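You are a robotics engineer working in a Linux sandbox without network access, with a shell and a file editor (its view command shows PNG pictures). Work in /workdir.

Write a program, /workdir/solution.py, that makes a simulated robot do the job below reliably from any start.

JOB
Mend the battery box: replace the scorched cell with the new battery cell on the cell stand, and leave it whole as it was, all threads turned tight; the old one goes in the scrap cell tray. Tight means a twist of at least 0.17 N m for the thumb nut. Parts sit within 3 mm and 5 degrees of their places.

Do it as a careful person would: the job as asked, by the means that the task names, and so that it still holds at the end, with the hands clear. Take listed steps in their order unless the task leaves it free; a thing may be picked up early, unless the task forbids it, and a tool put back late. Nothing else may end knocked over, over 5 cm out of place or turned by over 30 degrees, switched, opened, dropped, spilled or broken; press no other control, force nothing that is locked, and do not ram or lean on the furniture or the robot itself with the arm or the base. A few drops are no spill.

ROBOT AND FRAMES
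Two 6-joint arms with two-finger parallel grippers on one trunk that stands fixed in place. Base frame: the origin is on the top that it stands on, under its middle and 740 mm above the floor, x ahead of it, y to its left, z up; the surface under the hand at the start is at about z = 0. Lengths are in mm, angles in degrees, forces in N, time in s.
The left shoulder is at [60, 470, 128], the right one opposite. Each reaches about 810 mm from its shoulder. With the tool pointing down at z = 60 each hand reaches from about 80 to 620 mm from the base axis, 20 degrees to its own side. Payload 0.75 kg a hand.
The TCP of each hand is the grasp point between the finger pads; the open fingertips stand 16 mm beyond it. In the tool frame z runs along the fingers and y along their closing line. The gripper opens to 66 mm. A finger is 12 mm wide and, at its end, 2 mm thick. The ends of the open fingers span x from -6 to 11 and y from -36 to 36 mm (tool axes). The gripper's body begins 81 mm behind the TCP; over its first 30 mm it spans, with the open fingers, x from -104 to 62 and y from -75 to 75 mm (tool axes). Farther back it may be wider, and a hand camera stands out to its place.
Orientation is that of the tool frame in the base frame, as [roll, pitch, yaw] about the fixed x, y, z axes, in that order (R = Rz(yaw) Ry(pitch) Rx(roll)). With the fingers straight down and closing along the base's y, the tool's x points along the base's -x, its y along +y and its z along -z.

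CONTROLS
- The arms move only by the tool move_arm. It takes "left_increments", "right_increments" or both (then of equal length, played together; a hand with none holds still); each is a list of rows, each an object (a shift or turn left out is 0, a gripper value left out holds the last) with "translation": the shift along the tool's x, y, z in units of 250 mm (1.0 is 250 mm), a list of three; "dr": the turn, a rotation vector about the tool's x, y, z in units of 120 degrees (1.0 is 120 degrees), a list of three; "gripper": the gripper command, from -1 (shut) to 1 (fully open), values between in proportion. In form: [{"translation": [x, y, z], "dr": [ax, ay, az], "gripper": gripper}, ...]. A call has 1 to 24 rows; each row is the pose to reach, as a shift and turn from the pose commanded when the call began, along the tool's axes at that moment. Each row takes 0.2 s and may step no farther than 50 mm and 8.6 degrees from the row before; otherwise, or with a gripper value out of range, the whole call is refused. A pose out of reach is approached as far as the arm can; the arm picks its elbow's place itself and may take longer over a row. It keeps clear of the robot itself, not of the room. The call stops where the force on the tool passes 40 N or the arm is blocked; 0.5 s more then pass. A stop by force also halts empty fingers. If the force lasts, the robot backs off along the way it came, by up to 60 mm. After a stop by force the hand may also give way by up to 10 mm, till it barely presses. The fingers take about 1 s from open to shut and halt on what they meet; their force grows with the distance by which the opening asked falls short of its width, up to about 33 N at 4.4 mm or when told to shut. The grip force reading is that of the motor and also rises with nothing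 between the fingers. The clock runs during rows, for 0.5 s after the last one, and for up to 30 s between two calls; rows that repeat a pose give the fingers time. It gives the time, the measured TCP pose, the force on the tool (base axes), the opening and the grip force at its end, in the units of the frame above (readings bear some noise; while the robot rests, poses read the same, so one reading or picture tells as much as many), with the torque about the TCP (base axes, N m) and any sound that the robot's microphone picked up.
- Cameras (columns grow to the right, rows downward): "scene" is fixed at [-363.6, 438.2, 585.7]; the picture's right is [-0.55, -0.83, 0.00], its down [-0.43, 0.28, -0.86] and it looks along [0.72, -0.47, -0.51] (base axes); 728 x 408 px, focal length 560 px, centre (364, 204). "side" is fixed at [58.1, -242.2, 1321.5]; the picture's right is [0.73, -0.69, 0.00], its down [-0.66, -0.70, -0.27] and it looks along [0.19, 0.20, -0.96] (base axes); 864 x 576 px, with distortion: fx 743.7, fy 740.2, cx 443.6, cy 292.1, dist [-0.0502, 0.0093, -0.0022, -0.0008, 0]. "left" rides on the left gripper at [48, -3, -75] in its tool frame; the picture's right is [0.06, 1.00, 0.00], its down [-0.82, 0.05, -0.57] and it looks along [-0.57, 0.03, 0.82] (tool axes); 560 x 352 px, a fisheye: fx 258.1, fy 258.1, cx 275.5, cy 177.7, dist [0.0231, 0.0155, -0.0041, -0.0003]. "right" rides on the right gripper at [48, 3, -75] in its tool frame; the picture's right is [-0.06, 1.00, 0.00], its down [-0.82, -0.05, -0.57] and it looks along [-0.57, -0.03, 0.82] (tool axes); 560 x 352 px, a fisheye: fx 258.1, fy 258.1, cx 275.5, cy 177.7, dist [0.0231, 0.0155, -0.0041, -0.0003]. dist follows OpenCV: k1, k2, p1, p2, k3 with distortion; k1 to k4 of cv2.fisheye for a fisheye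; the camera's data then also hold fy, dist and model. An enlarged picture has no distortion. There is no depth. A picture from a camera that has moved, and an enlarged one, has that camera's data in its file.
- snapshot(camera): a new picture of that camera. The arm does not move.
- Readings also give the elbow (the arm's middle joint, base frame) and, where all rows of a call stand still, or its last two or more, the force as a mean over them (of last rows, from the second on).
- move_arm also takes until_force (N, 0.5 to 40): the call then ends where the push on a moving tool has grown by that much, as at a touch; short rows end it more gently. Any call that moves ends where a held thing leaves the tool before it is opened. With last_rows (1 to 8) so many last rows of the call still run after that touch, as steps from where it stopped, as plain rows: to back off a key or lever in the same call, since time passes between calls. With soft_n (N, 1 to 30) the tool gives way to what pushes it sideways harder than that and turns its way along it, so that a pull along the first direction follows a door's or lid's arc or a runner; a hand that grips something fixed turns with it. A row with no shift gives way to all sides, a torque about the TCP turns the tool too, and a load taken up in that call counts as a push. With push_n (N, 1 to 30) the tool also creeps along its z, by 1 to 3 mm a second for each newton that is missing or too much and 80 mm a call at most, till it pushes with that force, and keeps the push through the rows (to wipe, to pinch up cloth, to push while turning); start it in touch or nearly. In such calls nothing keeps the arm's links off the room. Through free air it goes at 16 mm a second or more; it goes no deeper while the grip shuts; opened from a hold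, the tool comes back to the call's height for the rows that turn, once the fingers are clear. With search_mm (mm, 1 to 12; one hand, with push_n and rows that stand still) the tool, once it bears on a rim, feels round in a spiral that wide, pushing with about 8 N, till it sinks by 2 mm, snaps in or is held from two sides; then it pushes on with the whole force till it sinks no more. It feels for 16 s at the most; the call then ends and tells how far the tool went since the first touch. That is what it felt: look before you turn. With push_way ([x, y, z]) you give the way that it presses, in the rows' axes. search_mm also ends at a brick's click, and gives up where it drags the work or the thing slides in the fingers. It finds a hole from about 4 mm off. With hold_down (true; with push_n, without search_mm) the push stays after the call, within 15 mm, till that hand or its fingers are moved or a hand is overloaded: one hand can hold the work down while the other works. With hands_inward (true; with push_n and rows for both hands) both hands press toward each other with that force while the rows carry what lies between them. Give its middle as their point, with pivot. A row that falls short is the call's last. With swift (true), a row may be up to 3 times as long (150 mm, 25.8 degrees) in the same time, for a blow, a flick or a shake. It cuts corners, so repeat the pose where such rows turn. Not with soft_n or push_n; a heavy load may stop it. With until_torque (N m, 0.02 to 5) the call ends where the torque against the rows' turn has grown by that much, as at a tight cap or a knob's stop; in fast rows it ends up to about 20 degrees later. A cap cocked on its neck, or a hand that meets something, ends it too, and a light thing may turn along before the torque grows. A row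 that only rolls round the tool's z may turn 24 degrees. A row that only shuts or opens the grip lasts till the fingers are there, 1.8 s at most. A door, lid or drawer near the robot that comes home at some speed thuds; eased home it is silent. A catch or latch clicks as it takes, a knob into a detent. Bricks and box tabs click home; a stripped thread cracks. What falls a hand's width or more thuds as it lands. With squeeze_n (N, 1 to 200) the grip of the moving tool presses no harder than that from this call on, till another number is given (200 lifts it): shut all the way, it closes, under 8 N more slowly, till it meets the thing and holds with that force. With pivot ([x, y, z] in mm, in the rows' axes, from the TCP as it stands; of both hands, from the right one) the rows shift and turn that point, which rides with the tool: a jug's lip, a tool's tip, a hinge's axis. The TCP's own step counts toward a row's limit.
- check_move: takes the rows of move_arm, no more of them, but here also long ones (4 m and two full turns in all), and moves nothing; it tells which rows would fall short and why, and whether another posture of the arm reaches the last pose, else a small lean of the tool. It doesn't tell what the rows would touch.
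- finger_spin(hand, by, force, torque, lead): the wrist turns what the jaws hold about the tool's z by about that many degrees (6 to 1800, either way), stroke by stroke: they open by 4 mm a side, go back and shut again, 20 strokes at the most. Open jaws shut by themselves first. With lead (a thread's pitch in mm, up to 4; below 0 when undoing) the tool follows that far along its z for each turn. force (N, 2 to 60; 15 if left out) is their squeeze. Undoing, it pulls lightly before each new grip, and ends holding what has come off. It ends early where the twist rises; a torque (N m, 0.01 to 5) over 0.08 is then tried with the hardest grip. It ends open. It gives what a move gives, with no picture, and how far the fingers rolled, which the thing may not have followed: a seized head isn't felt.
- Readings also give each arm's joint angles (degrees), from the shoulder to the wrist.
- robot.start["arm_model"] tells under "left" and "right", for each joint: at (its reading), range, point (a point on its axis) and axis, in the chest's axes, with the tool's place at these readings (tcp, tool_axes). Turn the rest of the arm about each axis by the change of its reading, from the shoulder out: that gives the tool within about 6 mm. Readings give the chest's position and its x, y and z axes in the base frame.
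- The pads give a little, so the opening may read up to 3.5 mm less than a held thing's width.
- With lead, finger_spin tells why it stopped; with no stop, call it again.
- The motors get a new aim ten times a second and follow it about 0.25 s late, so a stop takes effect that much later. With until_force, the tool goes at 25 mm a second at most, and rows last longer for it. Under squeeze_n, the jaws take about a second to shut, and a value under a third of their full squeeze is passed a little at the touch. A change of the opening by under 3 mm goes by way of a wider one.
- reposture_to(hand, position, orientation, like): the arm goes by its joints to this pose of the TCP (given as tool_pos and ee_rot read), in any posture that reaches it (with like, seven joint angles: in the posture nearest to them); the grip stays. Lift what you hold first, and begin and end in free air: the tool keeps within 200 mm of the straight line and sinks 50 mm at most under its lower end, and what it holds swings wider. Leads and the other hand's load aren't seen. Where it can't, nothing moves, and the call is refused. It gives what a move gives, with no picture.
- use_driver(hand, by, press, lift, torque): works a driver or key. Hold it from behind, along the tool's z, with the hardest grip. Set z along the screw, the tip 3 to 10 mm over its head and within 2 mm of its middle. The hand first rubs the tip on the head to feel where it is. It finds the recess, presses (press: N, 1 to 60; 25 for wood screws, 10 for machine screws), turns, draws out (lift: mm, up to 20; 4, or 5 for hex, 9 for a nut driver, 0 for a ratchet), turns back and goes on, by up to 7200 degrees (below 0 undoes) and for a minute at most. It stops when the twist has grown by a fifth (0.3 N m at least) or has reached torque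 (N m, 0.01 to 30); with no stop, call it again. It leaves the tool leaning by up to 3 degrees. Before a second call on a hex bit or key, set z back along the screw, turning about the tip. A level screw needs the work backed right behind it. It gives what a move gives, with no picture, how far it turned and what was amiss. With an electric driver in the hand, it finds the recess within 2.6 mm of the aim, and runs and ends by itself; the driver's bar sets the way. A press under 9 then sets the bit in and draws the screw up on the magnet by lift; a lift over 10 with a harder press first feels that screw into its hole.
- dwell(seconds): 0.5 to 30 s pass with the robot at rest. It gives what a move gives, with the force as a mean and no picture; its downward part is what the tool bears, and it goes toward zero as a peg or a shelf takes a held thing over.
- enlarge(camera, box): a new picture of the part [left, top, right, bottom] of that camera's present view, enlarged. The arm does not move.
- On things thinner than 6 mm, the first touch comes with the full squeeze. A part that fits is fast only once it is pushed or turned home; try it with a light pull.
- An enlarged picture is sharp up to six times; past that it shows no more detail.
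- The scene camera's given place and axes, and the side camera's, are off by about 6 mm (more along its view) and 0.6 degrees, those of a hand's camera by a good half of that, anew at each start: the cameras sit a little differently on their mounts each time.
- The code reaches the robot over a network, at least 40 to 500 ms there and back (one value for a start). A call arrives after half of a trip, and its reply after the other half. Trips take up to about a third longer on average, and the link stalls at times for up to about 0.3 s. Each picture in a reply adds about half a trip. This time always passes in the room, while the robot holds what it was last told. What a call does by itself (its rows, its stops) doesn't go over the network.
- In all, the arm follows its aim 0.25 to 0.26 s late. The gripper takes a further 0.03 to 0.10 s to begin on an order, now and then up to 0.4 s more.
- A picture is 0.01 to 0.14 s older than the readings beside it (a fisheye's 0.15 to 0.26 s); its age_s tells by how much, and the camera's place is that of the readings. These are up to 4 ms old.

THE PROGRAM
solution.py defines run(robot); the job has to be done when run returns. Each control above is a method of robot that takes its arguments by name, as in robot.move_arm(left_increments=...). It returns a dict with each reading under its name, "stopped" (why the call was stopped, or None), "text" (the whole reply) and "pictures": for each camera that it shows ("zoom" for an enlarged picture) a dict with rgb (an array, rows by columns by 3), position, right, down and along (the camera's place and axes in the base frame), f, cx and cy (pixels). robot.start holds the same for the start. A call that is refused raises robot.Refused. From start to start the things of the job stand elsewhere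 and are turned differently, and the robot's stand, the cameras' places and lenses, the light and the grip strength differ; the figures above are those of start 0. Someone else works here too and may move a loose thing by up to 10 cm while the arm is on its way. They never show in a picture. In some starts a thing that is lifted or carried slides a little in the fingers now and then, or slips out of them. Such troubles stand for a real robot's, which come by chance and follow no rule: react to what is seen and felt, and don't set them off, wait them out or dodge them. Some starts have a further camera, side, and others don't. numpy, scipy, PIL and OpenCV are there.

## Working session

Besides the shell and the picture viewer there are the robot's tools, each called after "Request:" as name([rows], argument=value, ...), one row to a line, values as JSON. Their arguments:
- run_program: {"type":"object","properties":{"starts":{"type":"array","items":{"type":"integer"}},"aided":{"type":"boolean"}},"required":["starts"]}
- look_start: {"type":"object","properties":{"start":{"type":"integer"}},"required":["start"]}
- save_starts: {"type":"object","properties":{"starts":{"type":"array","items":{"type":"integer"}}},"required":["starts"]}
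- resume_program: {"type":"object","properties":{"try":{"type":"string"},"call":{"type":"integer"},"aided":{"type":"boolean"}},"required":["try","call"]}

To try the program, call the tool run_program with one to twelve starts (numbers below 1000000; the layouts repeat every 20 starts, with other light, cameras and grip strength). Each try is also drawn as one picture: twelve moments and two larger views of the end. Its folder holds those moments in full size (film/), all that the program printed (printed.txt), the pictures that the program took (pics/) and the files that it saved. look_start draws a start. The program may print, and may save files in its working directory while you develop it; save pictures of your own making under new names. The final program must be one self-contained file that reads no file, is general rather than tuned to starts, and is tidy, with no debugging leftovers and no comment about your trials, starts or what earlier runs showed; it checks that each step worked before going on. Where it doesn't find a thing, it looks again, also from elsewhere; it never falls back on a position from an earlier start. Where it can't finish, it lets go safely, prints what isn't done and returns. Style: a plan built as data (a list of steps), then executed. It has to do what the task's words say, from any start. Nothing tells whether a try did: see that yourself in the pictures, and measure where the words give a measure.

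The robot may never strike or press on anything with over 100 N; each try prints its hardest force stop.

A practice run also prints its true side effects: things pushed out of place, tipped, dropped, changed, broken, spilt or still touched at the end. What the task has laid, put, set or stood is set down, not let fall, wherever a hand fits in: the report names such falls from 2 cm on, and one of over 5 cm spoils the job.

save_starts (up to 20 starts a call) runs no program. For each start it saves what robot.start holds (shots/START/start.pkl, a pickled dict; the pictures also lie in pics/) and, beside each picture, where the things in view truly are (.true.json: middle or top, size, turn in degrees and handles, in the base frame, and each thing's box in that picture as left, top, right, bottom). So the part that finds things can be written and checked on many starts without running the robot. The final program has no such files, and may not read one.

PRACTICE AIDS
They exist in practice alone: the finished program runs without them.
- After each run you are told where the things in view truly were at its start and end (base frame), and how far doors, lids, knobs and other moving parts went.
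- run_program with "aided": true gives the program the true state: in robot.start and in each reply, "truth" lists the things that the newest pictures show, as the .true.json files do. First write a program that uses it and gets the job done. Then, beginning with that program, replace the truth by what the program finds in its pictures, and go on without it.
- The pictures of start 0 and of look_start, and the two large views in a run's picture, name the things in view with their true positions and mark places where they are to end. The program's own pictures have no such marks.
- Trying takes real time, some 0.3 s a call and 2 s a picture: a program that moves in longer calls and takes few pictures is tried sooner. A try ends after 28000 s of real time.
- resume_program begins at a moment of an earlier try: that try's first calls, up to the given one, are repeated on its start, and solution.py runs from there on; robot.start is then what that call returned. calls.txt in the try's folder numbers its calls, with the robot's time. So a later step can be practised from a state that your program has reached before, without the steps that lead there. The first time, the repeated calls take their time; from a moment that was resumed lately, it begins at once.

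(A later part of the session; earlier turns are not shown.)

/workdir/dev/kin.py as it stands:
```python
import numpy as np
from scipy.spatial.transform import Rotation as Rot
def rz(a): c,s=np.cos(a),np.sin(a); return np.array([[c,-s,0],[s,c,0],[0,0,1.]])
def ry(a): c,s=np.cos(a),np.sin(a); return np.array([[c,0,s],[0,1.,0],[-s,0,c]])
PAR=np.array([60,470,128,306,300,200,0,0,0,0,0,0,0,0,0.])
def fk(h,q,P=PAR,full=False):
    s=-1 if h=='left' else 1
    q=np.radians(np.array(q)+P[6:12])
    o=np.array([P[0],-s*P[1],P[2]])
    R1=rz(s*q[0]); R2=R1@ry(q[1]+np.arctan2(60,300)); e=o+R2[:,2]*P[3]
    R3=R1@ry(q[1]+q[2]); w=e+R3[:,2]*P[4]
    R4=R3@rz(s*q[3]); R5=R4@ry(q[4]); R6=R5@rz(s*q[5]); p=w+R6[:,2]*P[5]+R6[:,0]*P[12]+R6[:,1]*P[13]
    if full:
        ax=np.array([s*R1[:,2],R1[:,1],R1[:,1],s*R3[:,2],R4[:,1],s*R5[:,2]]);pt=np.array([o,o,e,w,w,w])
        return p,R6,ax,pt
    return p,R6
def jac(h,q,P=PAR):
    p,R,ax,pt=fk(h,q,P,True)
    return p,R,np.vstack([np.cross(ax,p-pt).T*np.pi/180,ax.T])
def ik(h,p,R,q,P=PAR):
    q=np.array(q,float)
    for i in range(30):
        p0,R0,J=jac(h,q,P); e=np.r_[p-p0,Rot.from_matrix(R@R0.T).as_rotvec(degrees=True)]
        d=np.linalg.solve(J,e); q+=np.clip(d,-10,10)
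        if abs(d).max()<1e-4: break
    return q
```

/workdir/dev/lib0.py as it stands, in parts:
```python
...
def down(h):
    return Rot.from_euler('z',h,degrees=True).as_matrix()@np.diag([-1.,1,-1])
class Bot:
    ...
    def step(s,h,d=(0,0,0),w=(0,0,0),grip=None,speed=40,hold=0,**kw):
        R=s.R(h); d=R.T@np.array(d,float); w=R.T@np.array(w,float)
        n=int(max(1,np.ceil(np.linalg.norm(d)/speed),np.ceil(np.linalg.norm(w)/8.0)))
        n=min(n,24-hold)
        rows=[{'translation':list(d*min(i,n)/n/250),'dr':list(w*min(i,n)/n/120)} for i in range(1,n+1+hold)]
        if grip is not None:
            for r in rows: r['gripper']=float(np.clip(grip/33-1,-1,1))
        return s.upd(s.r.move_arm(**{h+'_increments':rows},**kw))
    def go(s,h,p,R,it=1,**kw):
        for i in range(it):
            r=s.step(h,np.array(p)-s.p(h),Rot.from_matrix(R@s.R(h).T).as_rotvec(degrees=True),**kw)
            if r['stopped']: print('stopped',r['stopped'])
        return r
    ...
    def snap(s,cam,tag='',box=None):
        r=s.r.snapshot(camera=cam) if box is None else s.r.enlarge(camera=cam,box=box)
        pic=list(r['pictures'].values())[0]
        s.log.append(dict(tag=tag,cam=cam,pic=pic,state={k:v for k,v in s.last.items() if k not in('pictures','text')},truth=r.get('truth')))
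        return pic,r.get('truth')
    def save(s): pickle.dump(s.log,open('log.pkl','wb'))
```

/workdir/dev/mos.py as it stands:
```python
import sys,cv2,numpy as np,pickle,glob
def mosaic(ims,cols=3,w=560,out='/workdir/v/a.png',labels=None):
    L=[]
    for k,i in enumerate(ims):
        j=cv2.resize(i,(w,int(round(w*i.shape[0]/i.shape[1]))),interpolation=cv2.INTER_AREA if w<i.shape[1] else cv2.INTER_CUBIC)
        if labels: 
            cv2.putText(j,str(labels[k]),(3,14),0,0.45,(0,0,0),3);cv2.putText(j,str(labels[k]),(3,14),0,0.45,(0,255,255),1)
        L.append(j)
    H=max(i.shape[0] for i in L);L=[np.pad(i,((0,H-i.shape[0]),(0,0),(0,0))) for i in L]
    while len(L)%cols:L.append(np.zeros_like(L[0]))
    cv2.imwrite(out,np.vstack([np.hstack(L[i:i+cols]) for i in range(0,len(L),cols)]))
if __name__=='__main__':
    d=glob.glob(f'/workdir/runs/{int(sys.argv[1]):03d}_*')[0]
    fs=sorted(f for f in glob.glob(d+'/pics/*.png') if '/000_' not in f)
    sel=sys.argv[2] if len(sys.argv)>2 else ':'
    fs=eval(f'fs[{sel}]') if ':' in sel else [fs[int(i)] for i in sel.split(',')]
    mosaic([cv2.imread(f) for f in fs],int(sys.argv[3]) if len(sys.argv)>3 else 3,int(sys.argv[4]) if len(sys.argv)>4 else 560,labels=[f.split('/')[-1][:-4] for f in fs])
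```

View /workdir/v/a.png

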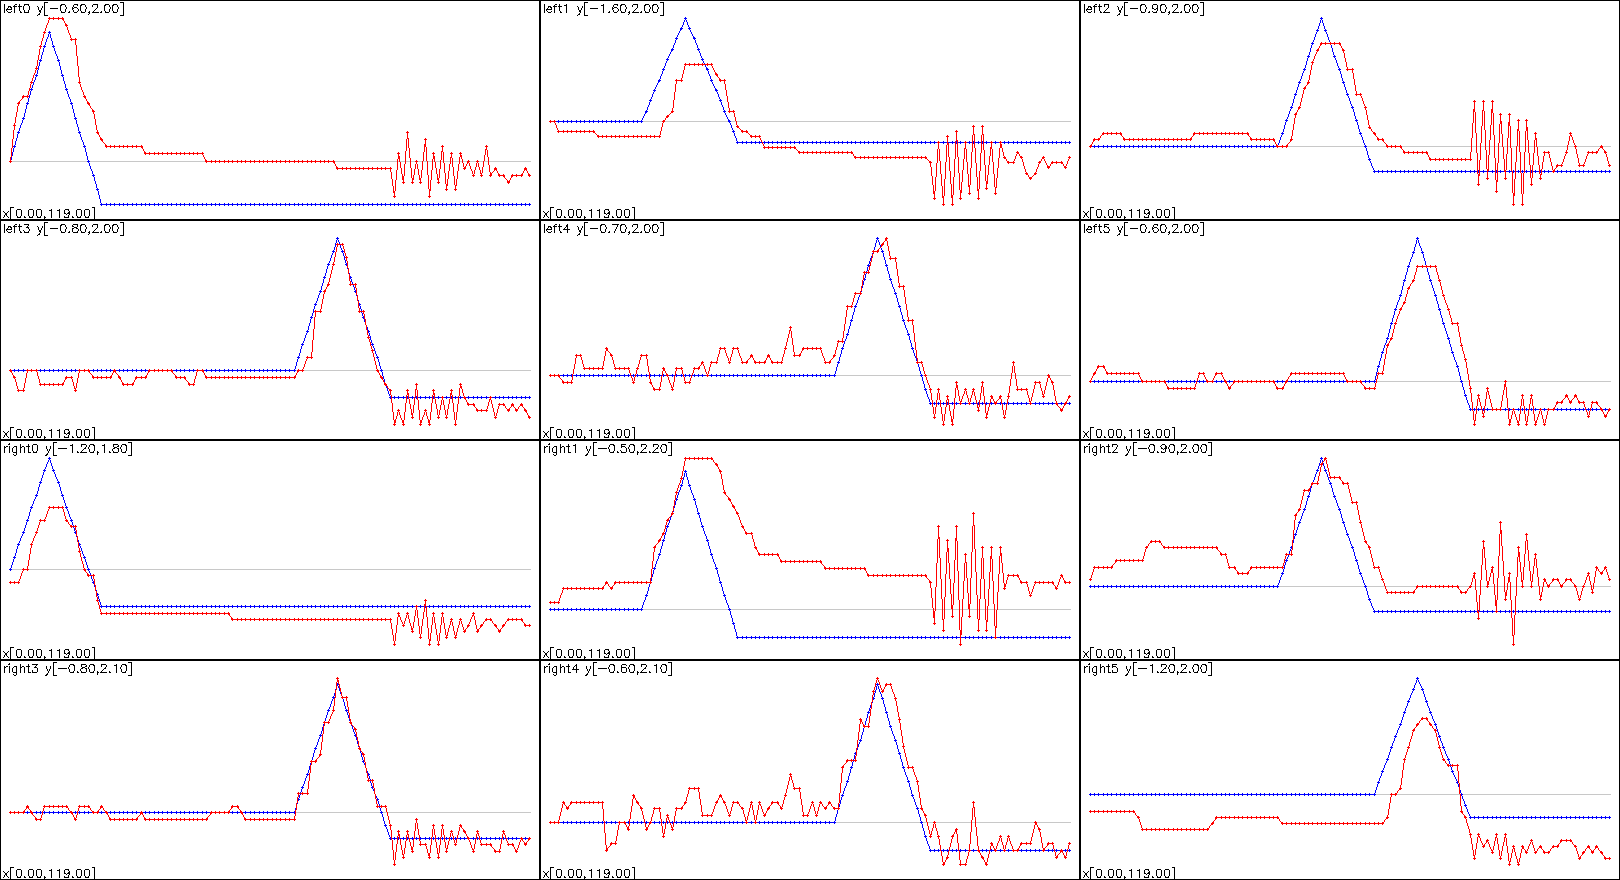

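```bash
cd /workdir; cat runs/003_start10/pics/016_zoom.json runs/003_start10/pics/017_zoom.json runs/003_start10/pics/077_zoom.json runs/003_start10/pics/015_right.json; cat > dev/e4.py <<'E'
def run(robot):
    b=Bot(robot); rng=np.random.default_rng(0)
    c=[np.array(t['centre']) for t in robot.start['truth'] if t['name']=='battery hood'][0]; c[2]=0
    b.go('left',[280,400,300],down(-40));b.go('right',[280,-400,300],down(40))
    for cam in robot.start['pictures']:
        if cam in('scene','side'):
            p,_=b.snap(cam,'full')
            X=np.array([p['right'],p['down'],p['along']])@(c+[0,0,50]-p['position']);u,v=p['f']*X[:2]/X[2]+[p['cx'],p['cy']];r=p['f']*130/X[2]
            b.snap(cam,'box',box=[int(u-r),int(v-r*.8),int(u+r),int(v+r*.8)])
    for h,s in(('right',1),('left',-1)):
        for d,hd,tilt in (([0,-250,260],90,0),([0,-150,200],90,0),([0,-70,200],90,0),([0,-10,160],90,0),([10,-70,150],90,0),([-10,-70,150],90,0),([-20,-60,170],40,0),([-20,-30,180],0,0),([20,-80,180],130,0),([0,-130,160],90,15),([0,-290,130],90,0),([70,-250,120],110,0)):
            p=c+np.array(d)*[1,s,1];R=Rot.from_euler('x',s*tilt,degrees=True).as_matrix()@down(s*hd)
            b.go(h,p,R,hold=1)
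            b.snap(h,'cal',box=[90,0,460,352])
        for g in (66,40,20,0):
            b.step(h,grip=g);b.snap(h,'fing',box=[170,50,380,260])
        b.go(h,[280,-400*s,300],down(40*s))
    b.save()
E
cat dev/lib0.py dev/kin.py dev/e4.py > solution.py
```

```text
{"position": [206.6, -87.8, 223.6], "right": [-0.9983, 0.0587, 0.0024], "down": [0.0497, 0.8215, 0.568], "along": [0.0314, 0.5671, -0.8231], "f": 130.6, "cx": 279.8, "cy": 279.8, "age_s": 0.199}{"position": [206.6, -87.8, 223.6], "right": [-0.9983, 0.0587, 0.0024], "down": [0.0497, 0.8215, 0.568], "along": [0.0314, 0.5672, -0.8231], "f": 449.3, "cx": 269.0, "cy": 283.4, "age_s": 0.198}{"position": [206.8, -86.3, 219.8], "right": [-0.9982, 0.0587, 0.0038], "down": [0.0506, 0.8231, 0.5655], "along": [0.0301, 0.5647, -0.8247], "f": 979.6, "cx": 261.0, "cy": 411.8, "age_s": 0.213}{"position": [206.6, -87.9, 223.6], "right": [-0.9983, 0.0587, 0.0024], "down": [0.0497, 0.8215, 0.568], "along": [0.0314, 0.5671, -0.8231], "f": 258.1, "cx": 275.5, "cy": 177.7, "fy": 258.1, "dist": [0.0231, 0.0155, -0.0041, -0.0003], "model": "fisheye", "age_s": 0.221}
```

Request:
run_program(starts=[10,6,1,18], aided=true)

```text
start 10: the program ran to its end; ended at 77 s after 72 calls; force stops 0; side effects: none; picture: runs/006_start10/film.png
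truly, at the start (base frame, mm): battery cell middle [155.0, -224.0, 33.0], turned 30.0 degrees; battery hood middle [210.0, -40.0, 63.0], turned -90.0 degrees; thumb nut middle [210.0, 26.0, 109.0], turned -90.0 degrees; thumb nut middle [210.0, -106.0, 109.0], turned -90.0 degrees; scrap cell tray top [190.0, 290.0, 3.0], turned -90.0 degrees; battery box leaflet middle [477.0, -81.0, 133.0], turned -92.0 degrees; cell carrier middle [210.0, -40.0, 60.0], turned -90.0 degrees; cell stand middle [150.0, -280.0, 9.0], turned -90.0 degrees; scrap cell tray middle [190.0, 290.0, 15.0], turned -90.0 degrees
truly, at the end (base frame, mm): battery cell middle [155.0, -224.0, 33.0], turned 30.0 degrees; battery hood middle [210.0, -40.0, 63.0], turned -90.0 degrees; thumb nut middle [210.0, 26.0, 109.0], turned -90.0 degrees; thumb nut middle [210.0, -106.0, 109.0], turned -90.0 degrees; scrap cell tray top [190.0, 290.0, 3.0], turned -90.0 degrees; scrap cell tray middle [190.0, 290.0, 15.0], turned -90.0 degrees; cell stand middle [150.0, -280.0, 9.0], turned -90.0 degrees; battery box leaflet middle [477.0, -81.0, 133.0], turned -92.0 degrees

start 6: the program ran to its end; ended at 90 s after 72 calls; force stops 0; side effects: none; picture: runs/006_start6/film.png
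truly, at the start (base frame, mm): battery cell middle [219.0, -232.0, 33.0], turned 147.0 degrees; battery hood middle [210.0, -90.0, 63.0], turned -90.0 degrees; thumb nut middle [210.0, -24.0, 109.0], turned -90.0 degrees; thumb nut middle [210.0, -156.0, 109.0], turned -90.0 degrees; scrap cell tray top [190.0, 240.0, 3.0], turned -90.0 degrees; cell carrier middle [210.0, -90.0, 60.0], turned -90.0 degrees; battery box leaflet middle [502.0, 18.0, 133.0], turned -96.0 degrees; scrap cell tray middle [190.0, 240.0, 15.0], turned -90.0 degrees; cell stand middle [150.0, -330.0, 9.0], turned -90.0 degrees; steel weight middle [-65.0, 110.0, 10.0], turned -92.0 degrees
truly, at the end (base frame, mm): battery cell middle [219.0, -232.0, 33.0], turned 147.0 degrees; battery hood middle [210.0, -90.0, 63.0], turned -90.0 degrees; thumb nut middle [210.0, -24.0, 109.0], turned -90.0 degrees; thumb nut middle [210.0, -156.0, 109.0], turned -90.0 degrees; scrap cell tray top [190.0, 240.0, 3.0], turned -90.0 degrees; cell stand middle [150.0, -330.0, 9.0], turned -90.0 degrees; scrap cell tray middle [190.0, 240.0, 15.0], turned -90.0 degrees; cell carrier middle [210.0, -90.0, 60.0], turned -90.0 degrees

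start 1: the program ran to its end; ended at 65 s after 72 calls; force stops 0; side effects: none; picture: runs/006_start1/film.png
truly, at the start (base frame, mm): battery cell middle [180.0, -132.0, 33.0], turned -143.0 degrees; battery hood middle [260.0, -40.0, 63.0], turned -90.0 degrees; thumb nut middle [260.0, 26.0, 109.0], turned -90.0 degrees; thumb nut middle [260.0, -106.0, 109.0], turned -90.0 degrees; scrap cell tray top [240.0, 290.0, 3.0], turned -90.0 degrees; battery box leaflet middle [496.0, 84.0, 133.0], turned -86.0 degrees; cell carrier middle [260.0, -40.0, 60.0], turned -90.0 degrees; scrap cell tray middle [240.0, 290.0, 15.0], turned -90.0 degrees; cell stand middle [200.0, -280.0, 9.0], turned -90.0 degrees; steel weight middle [-15.0, 160.0, 10.0], turned -92.0 degrees
truly, at the end (base frame, mm): battery cell middle [180.0, -132.0, 33.0], turned -143.0 degrees; battery hood middle [260.0, -40.0, 63.0], turned -90.0 degrees; thumb nut middle [260.0, 26.0, 109.0], turned -90.0 degrees; thumb nut middle [260.0, -106.0, 109.0], turned -90.0 degrees; scrap cell tray top [240.0, 290.0, 3.0], turned -90.0 degrees; scrap cell tray middle [240.0, 290.0, 15.0], turned -90.0 degrees; cell stand middle [200.0, -280.0, 9.0], turned -90.0 degrees; battery box leaflet middle [496.0, 84.0, 133.0], turned -86.0 degrees

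start 18: the program ran to its end; ended at 70 s after 72 calls; force stops 0; side effects: none; picture: runs/006_start18/film.png
truly, at the start (base frame, mm): battery cell middle [180.0, -148.0, 33.0], turned 8.0 degrees; battery hood middle [210.0, 10.0, 63.0], turned -90.0 degrees; thumb nut middle [210.0, 76.0, 109.0], turned -90.0 degrees; thumb nut middle [210.0, -56.0, 109.0], turned -90.0 degrees; scrap cell tray top [309.0, 50.0, 3.0], turned -94.0 degrees; battery box leaflet middle [501.0, 65.0, 133.0], turned -85.0 degrees; scrap cell tray middle [309.0, 50.0, 15.0], turned -94.0 degrees; cell carrier middle [210.0, 10.0, 60.0], turned -90.0 degrees; cell stand middle [150.0, -230.0, 9.0], turned -90.0 degrees
truly, at the end (base frame, mm): battery cell middle [180.0, -148.0, 33.0], turned 8.0 degrees; battery hood middle [210.0, 10.0, 63.0], turned -90.0 degrees; thumb nut middle [210.0, 76.0, 109.0], turned -90.0 degrees; thumb nut middle [210.0, -56.0, 109.0], turned -90.0 degrees; scrap cell tray top [309.0, 50.0, 3.0], turned -94.0 degrees; cell stand middle [150.0, -230.0, 9.0], turned -90.0 degrees
```

```bash
cd /workdir; sed -i "s|d=glob.glob(f'/workdir/runs/{int(sys.argv\[1\]):03d}_\*')\[0\]|a=sys.argv[1].split('/');d=glob.glob(f'/workdir/runs/{int(a[0]):03d}_*'+('start'+a[1] if len(a)>1 else ''))[0]|" dev/mos.py; python3 dev/mos.py 6/1 0:20 5 330
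```

```text
(no output)
```

View /workdir/v/a.png

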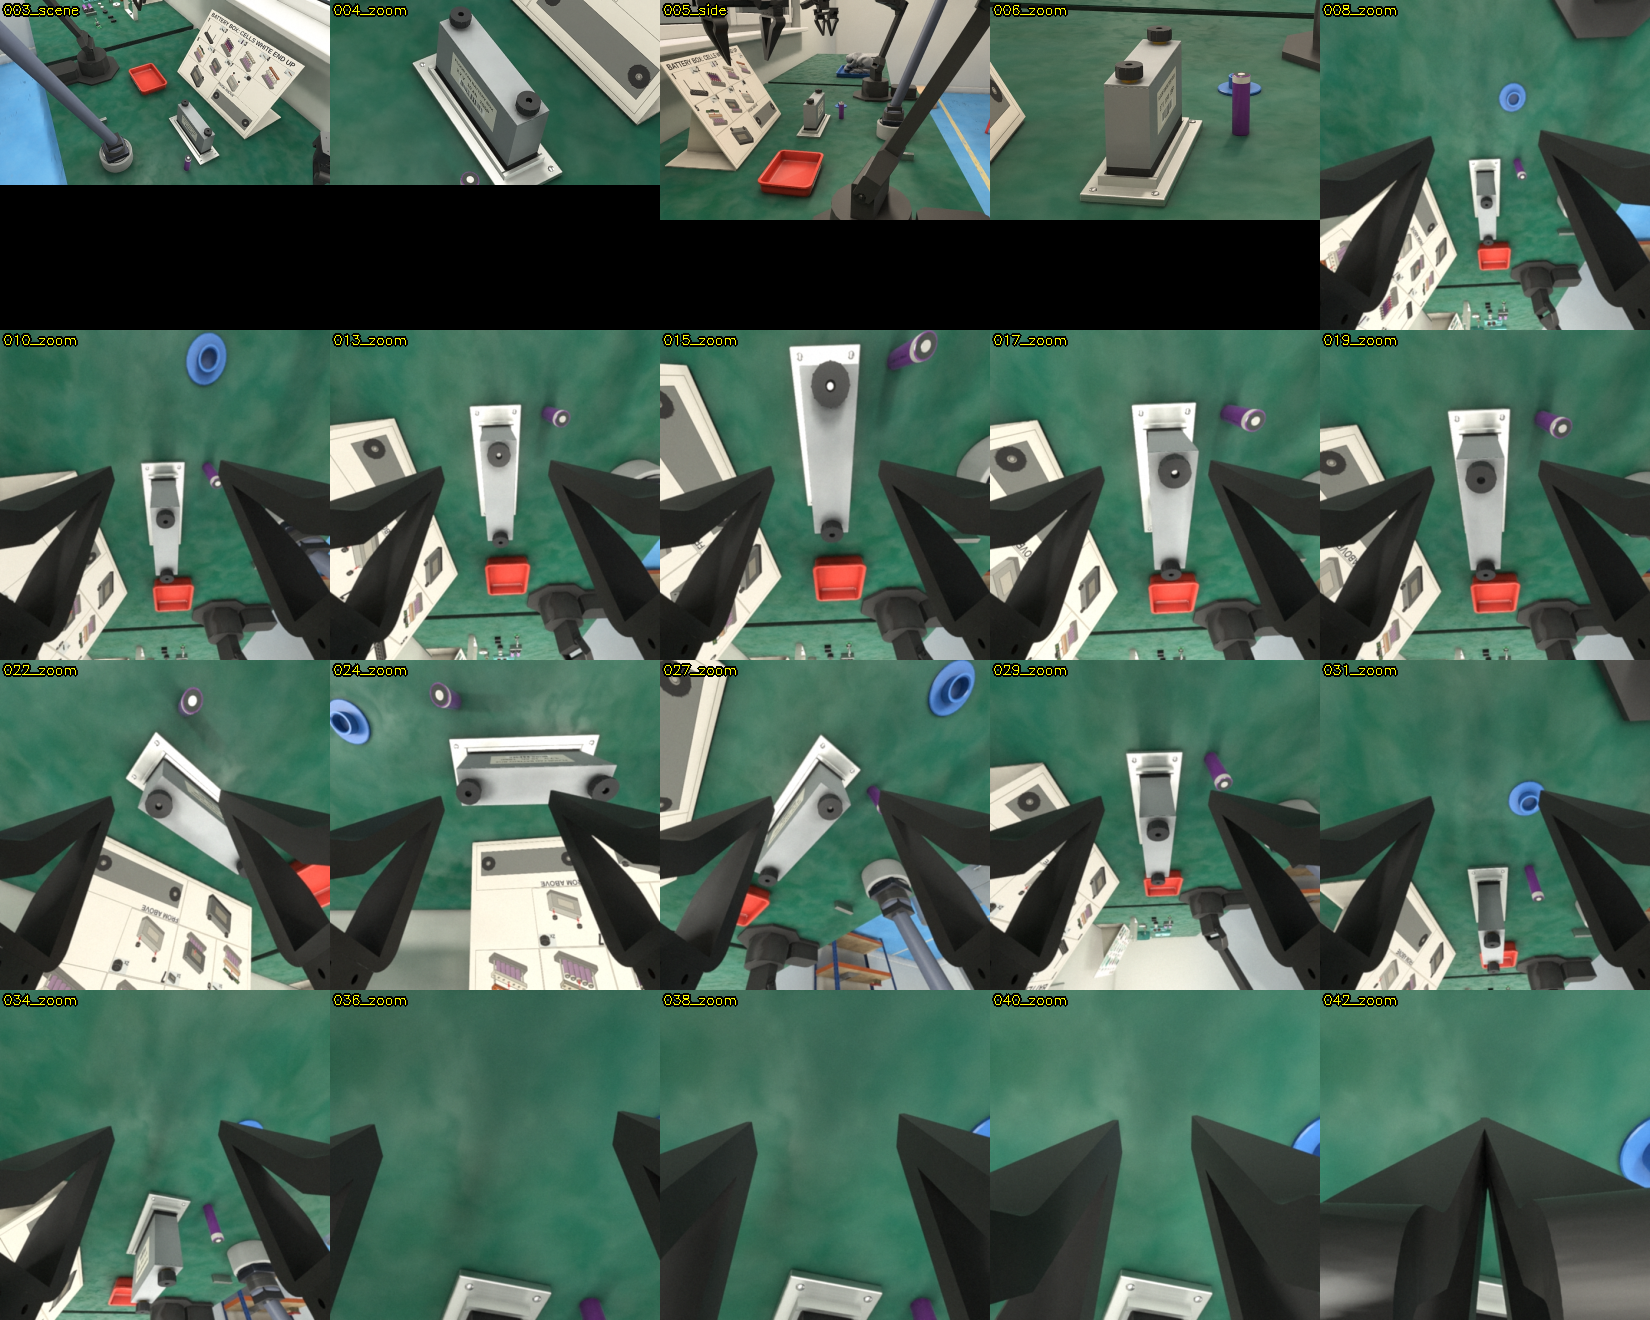

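```bash
cd /workdir/dev; cat > vis0.py <<'E'
import numpy as np, cv2
from scipy.spatial.transform import Rotation as Rot
def pose(p=(0,0,0),R=np.eye(3)):
    T=np.eye(4);T[:3,:3]=R;T[:3,3]=p;return T
def inv(T): return pose(-T[:3,:3].T@T[:3,3],T[:3,:3].T)
def apply(T,X): return np.asarray(X,float)@T[:3,:3].T+T[:3,3]
def rotv(w): return cv2.Rodrigues(np.radians(np.array(w,float)))[0]
def vrot(R): return Rot.from_matrix(R).as_rotvec(degrees=True)
def twist(x): return pose(x[:3],rotv(x[3:]))
def untwist(T): return np.r_[T[:3,3],vrot(T[:3,:3])]
class View:
    def __init__(s,pic):
        u,_,v=np.linalg.svd(np.array([pic['right'],pic['down'],pic['along']],float).T)
        s.T=pose(pic['position'],u@v);s.f=pic['f'];s.c=np.array([pic['cx'],pic['cy']])-.5
        s.rgb=pic['rgb'];s.h,s.w=s.rgb.shape[:2]
        g=cv2.GaussianBlur(np.sqrt(s.rgb.astype(np.float32)+10)*20,(0,0),1.0)
        s.gx=cv2.Sobel(g,-1,1,0,scale=1/8);s.gy=cv2.Sobel(g,-1,0,1,scale=1/8);s.mask=np.ones((s.h,s.w),bool)
    def px(s,X): return s.f*X[...,:2]/np.maximum(X[...,2:],1e-3)+s.c
    def ray(s,uv): uv=np.asarray(uv,float);return np.concatenate([(uv-s.c)/s.f,np.ones(uv.shape[:-1]+(1,))],-1)
    def at(s,img,uv): uv=uv.astype(np.float32);return cv2.remap(img,uv[...,0],uv[...,1],cv2.INTER_LINEAR)
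    def resp(s,uv,n):
        gx,gy=s.at(s.gx,uv),s.at(s.gy,uv)
        a=np.linalg.norm(gx*n[...,:1]+gy*n[...,1:],axis=-1);b=np.linalg.norm(gy*n[...,:1]-gx*n[...,1:],axis=-1)
        return np.maximum(a-b,0)
    def inside(s,uv):
        i=np.round(uv).astype(int);ok=(i>3).all(-1)&(i[...,0]<s.w-4)&(i[...,1]<s.h-4)
        return ok&s.mask[np.clip(i[...,1],0,s.h-1),np.clip(i[...,0],0,s.w-1)]
# solids: ('box',x0,x1,y0,y1,z0,z1) ('cyl',x,y,r,z0,z1) ; flat ones (z0==z1) are marks
def line(a,b,step,n=None):
    a,b=np.array(a,float),np.array(b,float);L=np.linalg.norm(b-a);n=n or max(int(L/step),1)
    return a+np.outer((np.arange(n)+.5)/n,b-a),np.tile((b-a)/max(L,1e-9),(n,1))
def edges(shape,eye,step=2.0,ref=None):
    E=[]
    for k,s in enumerate(shape):
        r_=ref[k] if ref else s
        cnt=lambda L:max(int(L/step),1)
        if s[0]=='box':
            _,x0,x1,y0,y1,z0,z1=s;C=[(x0,y0),(x1,y0),(x1,y1),(x0,y1)]
            for i in range(4):
                for z in ([z0,z1] if r_[6]>r_[5] else [z0]): E.append(line((*C[i],z),(*C[i-1],z),step,cnt(r_[2]-r_[1] if i%2 else r_[4]-r_[3])))
                if r_[6]-r_[5]>3:E.append(line((*C[i],z0),(*C[i],z1),step,cnt(r_[6]-r_[5])))
        else:
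            _,x,y,r,z0,z1=s;a=np.linspace(0,2*np.pi,max(16,int(2*np.pi*r_[3]/step*1.5)),endpoint=False)
            for z in ([z0,z1] if r_[5]>r_[4] else [z0]): E.append((np.c_[x+r*np.cos(a),y+r*np.sin(a),0*a+z],np.c_[-np.sin(a),np.cos(a),0*a]))
            d=np.hypot(eye[0]-x,eye[1]-y)
            if r_[5]-r_[4]>3:
                for sg in(-1,1):
                    b=np.arctan2(eye[1]-y,eye[0]-x)+sg*np.arccos(min(1,r/d));p=(x+r*np.cos(b),y+r*np.sin(b));E.append(line((*p,z0),(*p,z1),step,cnt(r_[5]-r_[4])))
    return np.vstack([e[0] for e in E]),np.vstack([e[1] for e in E]),np.concatenate([np.full(len(e[0]),i) for i,e in enumerate(E)])
def hidden(shape,eye,P,m=0.08):
    D=P-eye;D=np.where(abs(D)<1e-9,1e-9,D);out=np.zeros(len(P),bool)
    for s in shape:
        if s[-1]-s[-2]<=2*m: continue
        if s[0]=='box':
            a=(np.array(s[1::2])+m-eye)/D;b=(np.array(s[2::2])-m-eye)/D
            t0=np.minimum(a,b).max(1);t1=np.maximum(a,b).min(1)
        else:
            _,x,y,r,z0,z1=s;e=eye[:2]-[x,y];A=(D[:,:2]**2).sum(1);B=D[:,:2]@e;q=B*B-A*(e@e-(r-m)**2);w=np.sqrt(np.maximum(q,0))
            a,b=(z0+m-eye[2])/D[:,2],(z1-m-eye[2])/D[:,2]
            t0=np.maximum((-B-w)/A,np.minimum(a,b));t1=np.minimum((-B+w)/A,np.maximum(a,b))
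        out|=(t0<t1)&(t0<1)&(t1>0)
    return out
def visible(v,shape,T,step=2.0):
    eye=inv(T)[:3,3];P,D,g=edges(shape,eye,step);ok=~hidden(shape,eye,P)
    X=apply(T,P);uv=v.px(X);t=v.px(apply(T,P+.1*D))-uv;L=np.linalg.norm(t,axis=1)+1e-12
    ok&=v.inside(uv)&(X[:,2]>10)
    return P[ok],uv[ok],(np.c_[-t[:,1],t[:,0]]/L[:,None])[ok],ok
def match(v,uv,n,w):
    o=np.arange(-int(w*2)-2,int(w*2)+3)*0.5
    r=v.resp(uv[:,None]+o[None,:,None]*n[:,None],n[:,None])
    pk=(r[:,1:-1]>=r[:,:-2])&(r[:,1:-1]>r[:,2:]);s=np.where(pk,r[:,1:-1]/(r[:,1:-1]+5)*np.exp(-.5*(o[1:-1]/w*1.3)**2),0)
    i=s.argmax(1)+1;k=np.arange(len(r));a,b,c=r[k,i-1],r[k,i],r[k,i+1]
    return o[i]+.25*np.clip((a-c)/np.minimum(a-2*b+c,-1e-6),-1,1),np.where((s.max(1)>0)&(b>1.2),b/(b+4),0)
def coarse(v,shape,T,R,step=2):
    P,uv,n,_=visible(v,shape,T,4.0);g=np.arange(-R,R+1,step);O=np.stack(np.meshgrid(g,g),-1).reshape(-1,2)
    r=v.resp(uv[None]+O[:,None],n[None]);s=(r/(r+5)).mean(1);o=O[s.argmax()]
    c=apply(T,P).mean(0);U=T.copy();U[:2,3]+=o/v.f*c[2];return U
def fit(v,shape,T,ws=(8,6,5,4,3,3,2,2,1.5,1.5),sig=(10,10,10,4,4,4),c=(0,0,60)):
    T0=T;C=pose(c)
    for w in ws:
        P,uv,n,_=visible(v,shape,T);d,q=match(v,uv,n,w)
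        J=np.array([((v.px(apply(T@C@twist(e)@inv(C),P))-uv)*n).sum(1)/.01 for e in np.eye(6)*.01]).T
        x0=untwist(inv(C)@inv(T0)@T@C);L=np.diag(1/np.array(sig,float)**2)*w*w;x=np.zeros(6)
        for k in range(4):
            W=q/(1+((d-J@x)/(w*.3))**2);x=np.linalg.solve(J.T@(J*W[:,None])+L,J.T@(W*d)-L@x0)
        T=T@C@twist(x)@inv(C)
    return T,np.mean((q>0)&(abs(d-J@x)<1))
def draw(v,items,k=1):
    im=cv2.resize(v.rgb[:,:,::-1],None,fx=k,fy=k,interpolation=cv2.INTER_CUBIC).copy()
    for (shape,T),col in zip(items,[(0,0,255),(255,0,255),(0,255,255),(255,255,0)]*3):
        for p in visible(v,shape,T)[1]:
            x,y=np.round((p+.5)*k-.5).astype(int);im[y,x]=col;
            if k>1: im[y-1:y+1,x-1:x+1]=col
    return im
def slab(a,b,z0,z1): return ('box',-a,a,-b,b,z0,z1)
E
cat > t6.py <<'E'
from vis0 import *
from mos import mosaic
import pickle
from scipy.optimize import least_squares
np.set_printoptions(precision=2,suppress=True,linewidth=170)
def model(d):
    return [slab(d[0],d[1],0,d[2]),slab(d[3],d[4],d[2],d[5]),slab(20,78,8,d[9]),slab(d[11],78,d[9],d[10])]+[('cyl',0,y,d[6],d[7],d[8]) for y in(-66,66)]+[('cyl',0,y,d[12],d[8],d[8]) for y in(-66,66)]
d=np.array([35,105,8,24,82,16,12,105,116,24,101,20,3.])
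BOX={10:(210,-40),6:(210,-90),1:(260,-40),18:(210,10)}
if __name__=='__main__':
  V=[]
  for s,c in BOX.items():
    for e in pickle.load(open(f'../runs/006_start{s}/log.pkl','rb')):
        if e['tag']=='box':
            v=View(e['pic']);T=inv(v.T)@pose((*c,0));T=coarse(v,model(d),T,60);V.append([v,T])
  for w in (10,8,6,4,3,2,2):
    M=[]
    for a in V:
        a[1],q=fit(a[0],model(d),a[1],ws=(w,w,w*.7));v,T=a
        P,uv,n,ok=visible(v,model(d),T);o,q=match(v,uv,n,w);M.append((uv+o[:,None]*n,n,q,ok))
    ref=model(d);N=len(d)
    def res(x):
        r=[]
        for i,((v,T),(uv,n,q,ok)) in enumerate(zip(V,M)):
            P=edges(model(x[:N]),inv(T)[:3,3],ref=ref)[0][ok];r.append(((v.px(apply(T@twist(x[N+6*i:N+6+6*i]),P))-uv)*n).sum(1)*q)
        return np.concatenate(r)
    x=least_squares(res,np.r_[d,np.zeros(6*len(V))],loss='cauchy',f_scale=w/4,max_nfev=6).x;d=x[:N];print(d)
    for i,a in enumerate(V):a[1]=a[1]@twist(x[N+6*i:N+6+6*i])
  mosaic([draw(v,[(model(d),T)]) for v,T in [V[i] for i in(0,3,4,5)]],2,800)
E
time python3 t6.py
```

```text
[ 36.51 104.52   4.59  22.82  80.72  14.55  12.04 102.33 113.14  21.6   98.18  19.93   3.12]
[ 37.3  104.52   0.78  22.7   80.51  11.07  12.06  98.57 109.4   17.45  94.35  19.93   3.14]
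[ 37.48 104.56   0.03  22.65  80.49  10.16  12.05  97.85 108.71  16.61  93.61  19.94   3.14]
[ 37.55 104.63  -0.01  22.64  80.51  10.04  12.04  97.81 108.67  16.51  93.56  19.95   3.14]
[ 37.58 104.65  -0.24  22.58  80.45   9.96  12.03  97.84 108.72  16.51  93.59  19.96   3.14]
[ 37.58 104.68  -0.15  22.56  80.46   9.95  12.02  97.83 108.73  16.52  93.59  19.97   3.14]
[ 37.58 104.68  -0.15  22.56  80.46   9.94  12.02  97.83 108.73  16.52  93.59  19.97   3.14]
real	0m43.423s
user	0m49.058s
sys	0m1.195s
```

View /workdir/v/a.png

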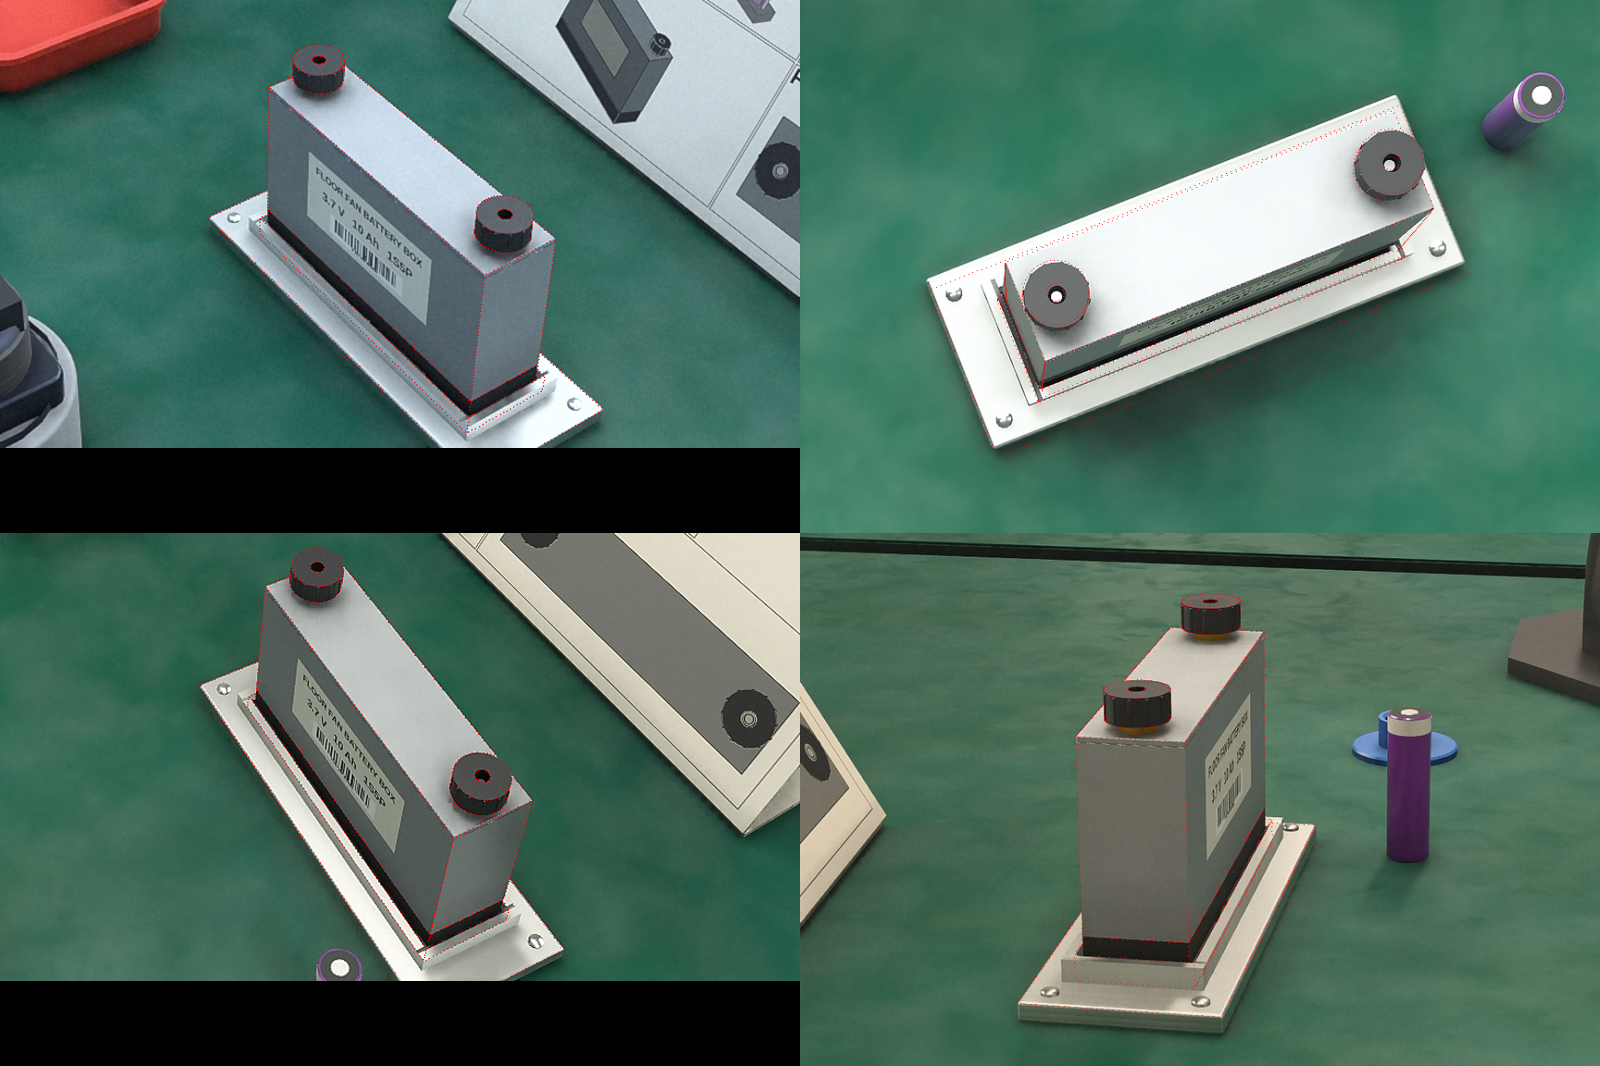

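```bash
cd /workdir/dev; cat > dims.py <<'E'
from vis0 import *
from scipy.optimize import least_squares
def refine(model,d,V,ws=(6,4,3,2,2),prior=0.05):
    d=np.array(d,float);d0=d.copy();N=len(d)
    for w in ws:
        M=[]
        for a in V:
            mod=a[2] if len(a)>2 else model
            a[1],q=fit(a[0],mod(d),a[1],ws=(w,w,w*.7));v,T=a[:2]
            P,uv,n,ok=visible(v,mod(d),T);o,q=match(v,uv,n,w);ref=mod(d)
            f=lambda dd,x:((v.px(apply(T@twist(x),edges(mod(dd),inv(T)[:3,3],ref=ref)[0][ok]))-uv)*n).sum(1)/.01
            M.append((np.array([f(d+e,np.zeros(6)) for e in np.eye(N)*.01]).T,np.array([f(d,e) for e in np.eye(6)*.01]).T,o,q))
        A=np.vstack([np.hstack([m[0]]+[m[1]*(i==k) for k in range(len(M))]) for i,m in enumerate(M)]);o=np.concatenate([m[2] for m in M]);q=np.concatenate([m[3] for m in M])
        x=np.zeros(A.shape[1])
        for k in range(6):
            W=q/(1+((o-A@x)/(w*.3))**2);x=np.linalg.solve(A.T@(A*W[:,None])+np.eye(len(x))*prior,A.T@(W*o))
        d=d+x[:N]
        for i,a in enumerate(V):a[1]=a[1]@twist(x[N+6*i:N+6+6*i])
    return d
E
cat > t7.py <<'E'
from dims import *
from mos import mosaic
import pickle
np.set_printoptions(precision=2,suppress=True,linewidth=170)
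def model(d):
    return [slab(d[0],d[1],0,8),slab(d[3],d[4],8,d[5]),slab(20,78,8,d[9]),slab(20,78,d[9],d[10])]+[('cyl',0,y,d[6],d[7],d[8]) for y in(-66,66)]+[('cyl',0,y,d[11],d[8],d[8]) for y in(-66,66)]+[('cyl',0,y,d[2],d[10],d[7]) for y in(-66,66)]
d=np.array([37.6,104.6,7,26.5,84.5,18,12,105.8,116.7,24.5,101.6,3.1])
BOX={10:(210,-40),6:(210,-90),1:(260,-40),18:(210,10)}
V=[]
for s,c in BOX.items():
    for e in pickle.load(open(f'../runs/006_start{s}/log.pkl','rb')):
        if e['tag']=='box':
            v=View(e['pic']);T=inv(v.T)@pose((*c,0));T=coarse(v,model(d),T,60);V.append([v,T])
d=refine(model,d,V);print(d)
out=[];ims=[]
for s,c in BOX.items():
  L=pickle.load(open(f'../runs/006_start{s}/log.pkl','rb'))
  for h in('right','left'):
    E=[e for e in L if e['tag']=='cal' and e['cam']==h]
    A=np.array([e['pic']['rgb'] for e in E]).astype(int);g=(A[...,1]-A[...,0]).max(0)
    mask=cv2.erode((g>20).astype(np.uint8),np.ones((9,9)))>0
    corr=np.eye(4)
    for e in E:
        v=View(e['pic']);v.mask=mask;B=pose((*c,0));T=inv(v.T@corr)@B
        best=max((fit(v,model(d),coarse(v,model(d),T@twist([0,0,0,0,0,a]),36,3),ws=(8,8,6,6,5,4,3,3,2,2,1.5,1.5),sig=(20,20,20,8,8,8)) for a in(-3,0,3)),key=lambda r:r[1])
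        T,q=best;W=B@inv(T);corr=inv(v.T)@W
        st=e['state'];tcp=np.array(st[h+'_tool_pos']);D=W@inv(v.T)
        if s in(1,6):print(s,h,round(q,2),apply(D,tcp)-tcp,vrot(D[:3,:3]),np.delete(st[h+'_joint angles'],2))
        out.append(dict(s=s,h=h,W=W,T=v.T,st=st,q=q))
        if s==1 and h=='right':ims.append(draw(v,[(model(d),T)]))
pickle.dump(out,open('cal.pkl','wb'))
mosaic(ims[1:9],4,420)
E
time python3 t7.py
```

```text
[ 37.66 104.24   7.    26.55  84.46  17.02  12.02 105.4  116.34  23.94 101.15   3.18]
6 right 0.8 [ 4.97 -4.51 -4.49] [-3.96 -1.09  2.6 ] [ 40.5 -30.4 112.2  -0.1  98.  -49.1]
6 right 0.82 [ 5.89 -4.11 -4.4 ] [-3.39 -2.16  3.45] [ 57.5 -16.2 113.1  -0.2  83.7 -33.1]
6 right 0.82 [ 5.35 -3.02 -5.7 ] [-2.76 -2.5   3.36] [ 64.2  -2.5  98.3  -0.3  84.1 -26. ]
6 right 0.81 [ 4.43 -2.87 -5.38] [-2.54 -2.6   3.67] [ 68.    9.2  91.2  -0.3  80.  -22.2]
6 right 0.78 [ 4.4  -2.96 -5.82] [-2.78 -2.33  3.95] [ 63.    1.  104.1   0.1  75.2 -26.6]
6 right 0.81 [ 4.89 -2.85 -5.46] [-2.74 -2.56  3.95] [ 65.3  -1.9 107.4   0.1  74.2 -24.9]
6 right 0.83 [ 6.5  -1.39 -4.89] [-2.7  -2.62  3.83] [ 68.2  -2.  104.1  -0.3  78.5  28.2]
6 right 0.85 [ 7.48 -0.46 -4.98] [-2.63 -2.9   3.52] [69.4  2.8 94.9  0.1 81.8 69.5]
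6 right 0.81 [ 5.   -5.01 -5.9 ] [-2.84 -2.37  3.57] [ 61.1  -1.  100.9   0.2  80.4 -69.1]
6 right 0.87 [ 2.88 -3.   -7.56] [-3.38 -2.22  4.29] [ 52.8 -19.3 124.2  10.2  63.2 -41.3]
6 right 0.79 [ 2.36 -3.26 -4.94] [-3.97 -0.55  4.06] [ 30.3 -33.4 139.1   0.9  73.6 -59.2]
6 right 0.68 [ 2.01 -5.28 -3.57] [-3.96 -0.6   4.53] [ 30.6 -15.4 128.3  -0.2  67.7 -79. ]
6 left 0.76 [ 4.82 -7.41 -1.7 ] [ 0.66 -3.63 -2.14] [ 64.5  -2.9  88.   -0.4  95.6 -25.4]
6 left 0.79 [ 3.1  -7.53 -1.35] [ 0.39 -3.62 -2.43] [ 69.8  15.8  74.2  -0.5  90.3 -21.1]
6 left 0.73 [ 1.11 -7.68 -1.78] [ 0.16 -3.55 -1.73] [ 73.2  34.3  44.7  -0.2 101.  -16.7]
6 left 0.86 [-1.3  -5.62 -3.03] [ 0.14 -3.46 -0.95] [ 74.2  52.7  16.3   0.  111.3 -15.8]
6 left 0.83 [ 1.12 -7.41 -1.83] [ 0.23 -3.61 -2.37] [ 72.2  34.5  55.3   0.   90.7 -17.6]
6 left 0.79 [ 0.99 -7.71 -0.99] [ 0.18 -3.81 -2.41] [ 74.   31.5  58.9   0.   89.2 -16.6]
6 left 0.82 [ 0.2  -7.87 -1.47] [-0.01 -3.42 -2.03] [75.2 32.9 51.1 -0.1 95.3 35.6]
6 left 0.82 [-2.28 -7.9  -1.75] [-0.21 -3.22 -1.09] [ 76.2  48.2  23.    0.2 109.   76. ]
6 left 0.75 [ 1.78 -7.73 -1.29] [ 0.07 -3.66 -2.  ] [ 71.2  33.2  52.   -0.2  95.5 -58.5]
6 left 0.81 [ 0.72 -8.05 -1.49] [ 0.5  -4.06 -2.9 ] [ 67.9  10.4  90.5   6.7  65.4 -25.2]
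6 left 0.79 [ 3.73 -7.13 -0.25] [ 0.98 -3.51 -3.53] [ 61.   -6.6 116.5   0.5  69.3 -28.3]
6 left 0.65 [ 3.63 -6.72 -0.61] [ 1.29 -3.6  -3.57] [ 54.6   6.5 103.2  -0.1  70.6 -55.4]
1 right 0.78 [ 2.34 -2.95 -3.39] [-0.89  1.92  1.81] [ 42.2 -17.5 102.1  -0.3  95.3 -47.5]
1 right 0.82 [ 3.23 -5.74 -0.77] [-1.43  1.72  1.84] [ 54.6  -2.6  99.4  -0.3  84.2 -36.1]
1 right 0.87 [ 4.33 -7.15 -1.22] [-1.32  1.53  1.81] [ 61.1  10.5  81.9  -0.3  87.7 -28.9]
1 right 0.96 [ 5.19 -7.39 -0.17] [-1.2   1.59  1.8 ] [ 64.6  21.9  72.6  -0.3  85.8 -25.4]
1 right 0.8 [ 4.37 -6.11 -0.87] [-1.35  1.61  1.77] [ 59.9  13.4  88.1   0.1  78.6 -30.1]
1 right 0.83 [ 4.36 -6.54 -0.85] [-1.39  1.55  1.81] [ 61.7  10.6  91.3   0.1  78.1 -28.4]
1 right 0.8 [ 6.14 -7.91 -0.85] [-1.15  1.66  2.02] [64.1 10.4 88.3  0.  81.8 24.2]
1 right 0.88 [ 6.72 -8.9  -0.64] [-1.1   1.33  1.99] [65.8 15.1 78.  -0.1 85.9 65.6]
1 right 0.79 [ 2.66 -6.95 -0.96] [-1.3   1.32  1.61] [ 58.3  11.8  84.7   0.1  84.  -71.5]
1 right 0.81 [ 3.39 -5.27 -2.3 ] [-1.05  1.36  2.28] [ 51.   -5.9 110.9  10.6  63.5 -43.5]
1 right 0.74 [ 1.22 -0.44 -2.3 ] [-0.88  2.03  1.78] [ 34.9 -18.9 128.1   0.7  70.2 -54.7]
1 right 0.7 [-0.44 -1.71 -1.15] [-0.96  1.9   1.74] [ 33.8  -3.1 115.4  -0.2  68.5 -76.2]
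1 left 0.76 [ -8.11 -10.05   1.43] [-5.21  0.25  1.91] [ 52.3  -5.9  90.9  -0.2  95.5 -37.4]
1 left 0.77 [-11.15 -10.16   3.  ] [-5.33  0.9   2.22] [ 60.9  10.4  82.   -0.3  87.8 -29.6]
1 left 0.84 [-11.54  -9.08   4.07] [-5.25  1.45  1.96] [ 65.5  26.5  57.6  -0.2  96.  -24.8]
1 left 0.8 [-12.51  -8.95   4.32] [-5.28  1.71  1.96] [ 68.3  41.6  39.3  -0.2  99.1 -21.7]
1 left 0.88 [-11.36 -10.44   5.06] [-5.3   1.21  2.52] [ 64.9  27.8  66.7   0.   86.2 -25. ]
1 left 0.85 [-11.57 -10.8    4.88] [-5.27  1.47  2.42] [ 66.1  24.9  69.9   0.2  85.2 -24.3]
1 left 0.83 [-12.65 -10.23   4.39] [-5.59  1.92  2.07] [68.3 24.9 65.  -0.2 89.6 28.4]
1 left 0.83 [-12.69 -10.01   4.91] [-5.75  1.83  1.81] [69.3 33.3 49.9  0.1 96.7 69.3]
1 left 0.43 [-9.53 -9.36 17.39] [4.12 0.53 2.29] [ 63.7  26.6  63.    0.1  91.  -66.4]
1 left 0.79 [-8.81 -9.98  8.41] [-4.96  0.73  3.02] [ 58.4   6.1  96.5   8.9  64.7 -35.2]
1 left 0.75 [ -7.27 -12.25   3.23] [-4.75 -0.47  3.2 ] [ 47.7  -8.9 118.7   0.6  69.6 -41.9]
1 left 0.79 [-7.45 -9.97  2.29] [-4.84 -1.13  3.28] [ 43.8   5.5 104.1  -0.1  70.5 -66. ]
real	0m54.592s
user	0m54.160s
sys	0m2.461s
```

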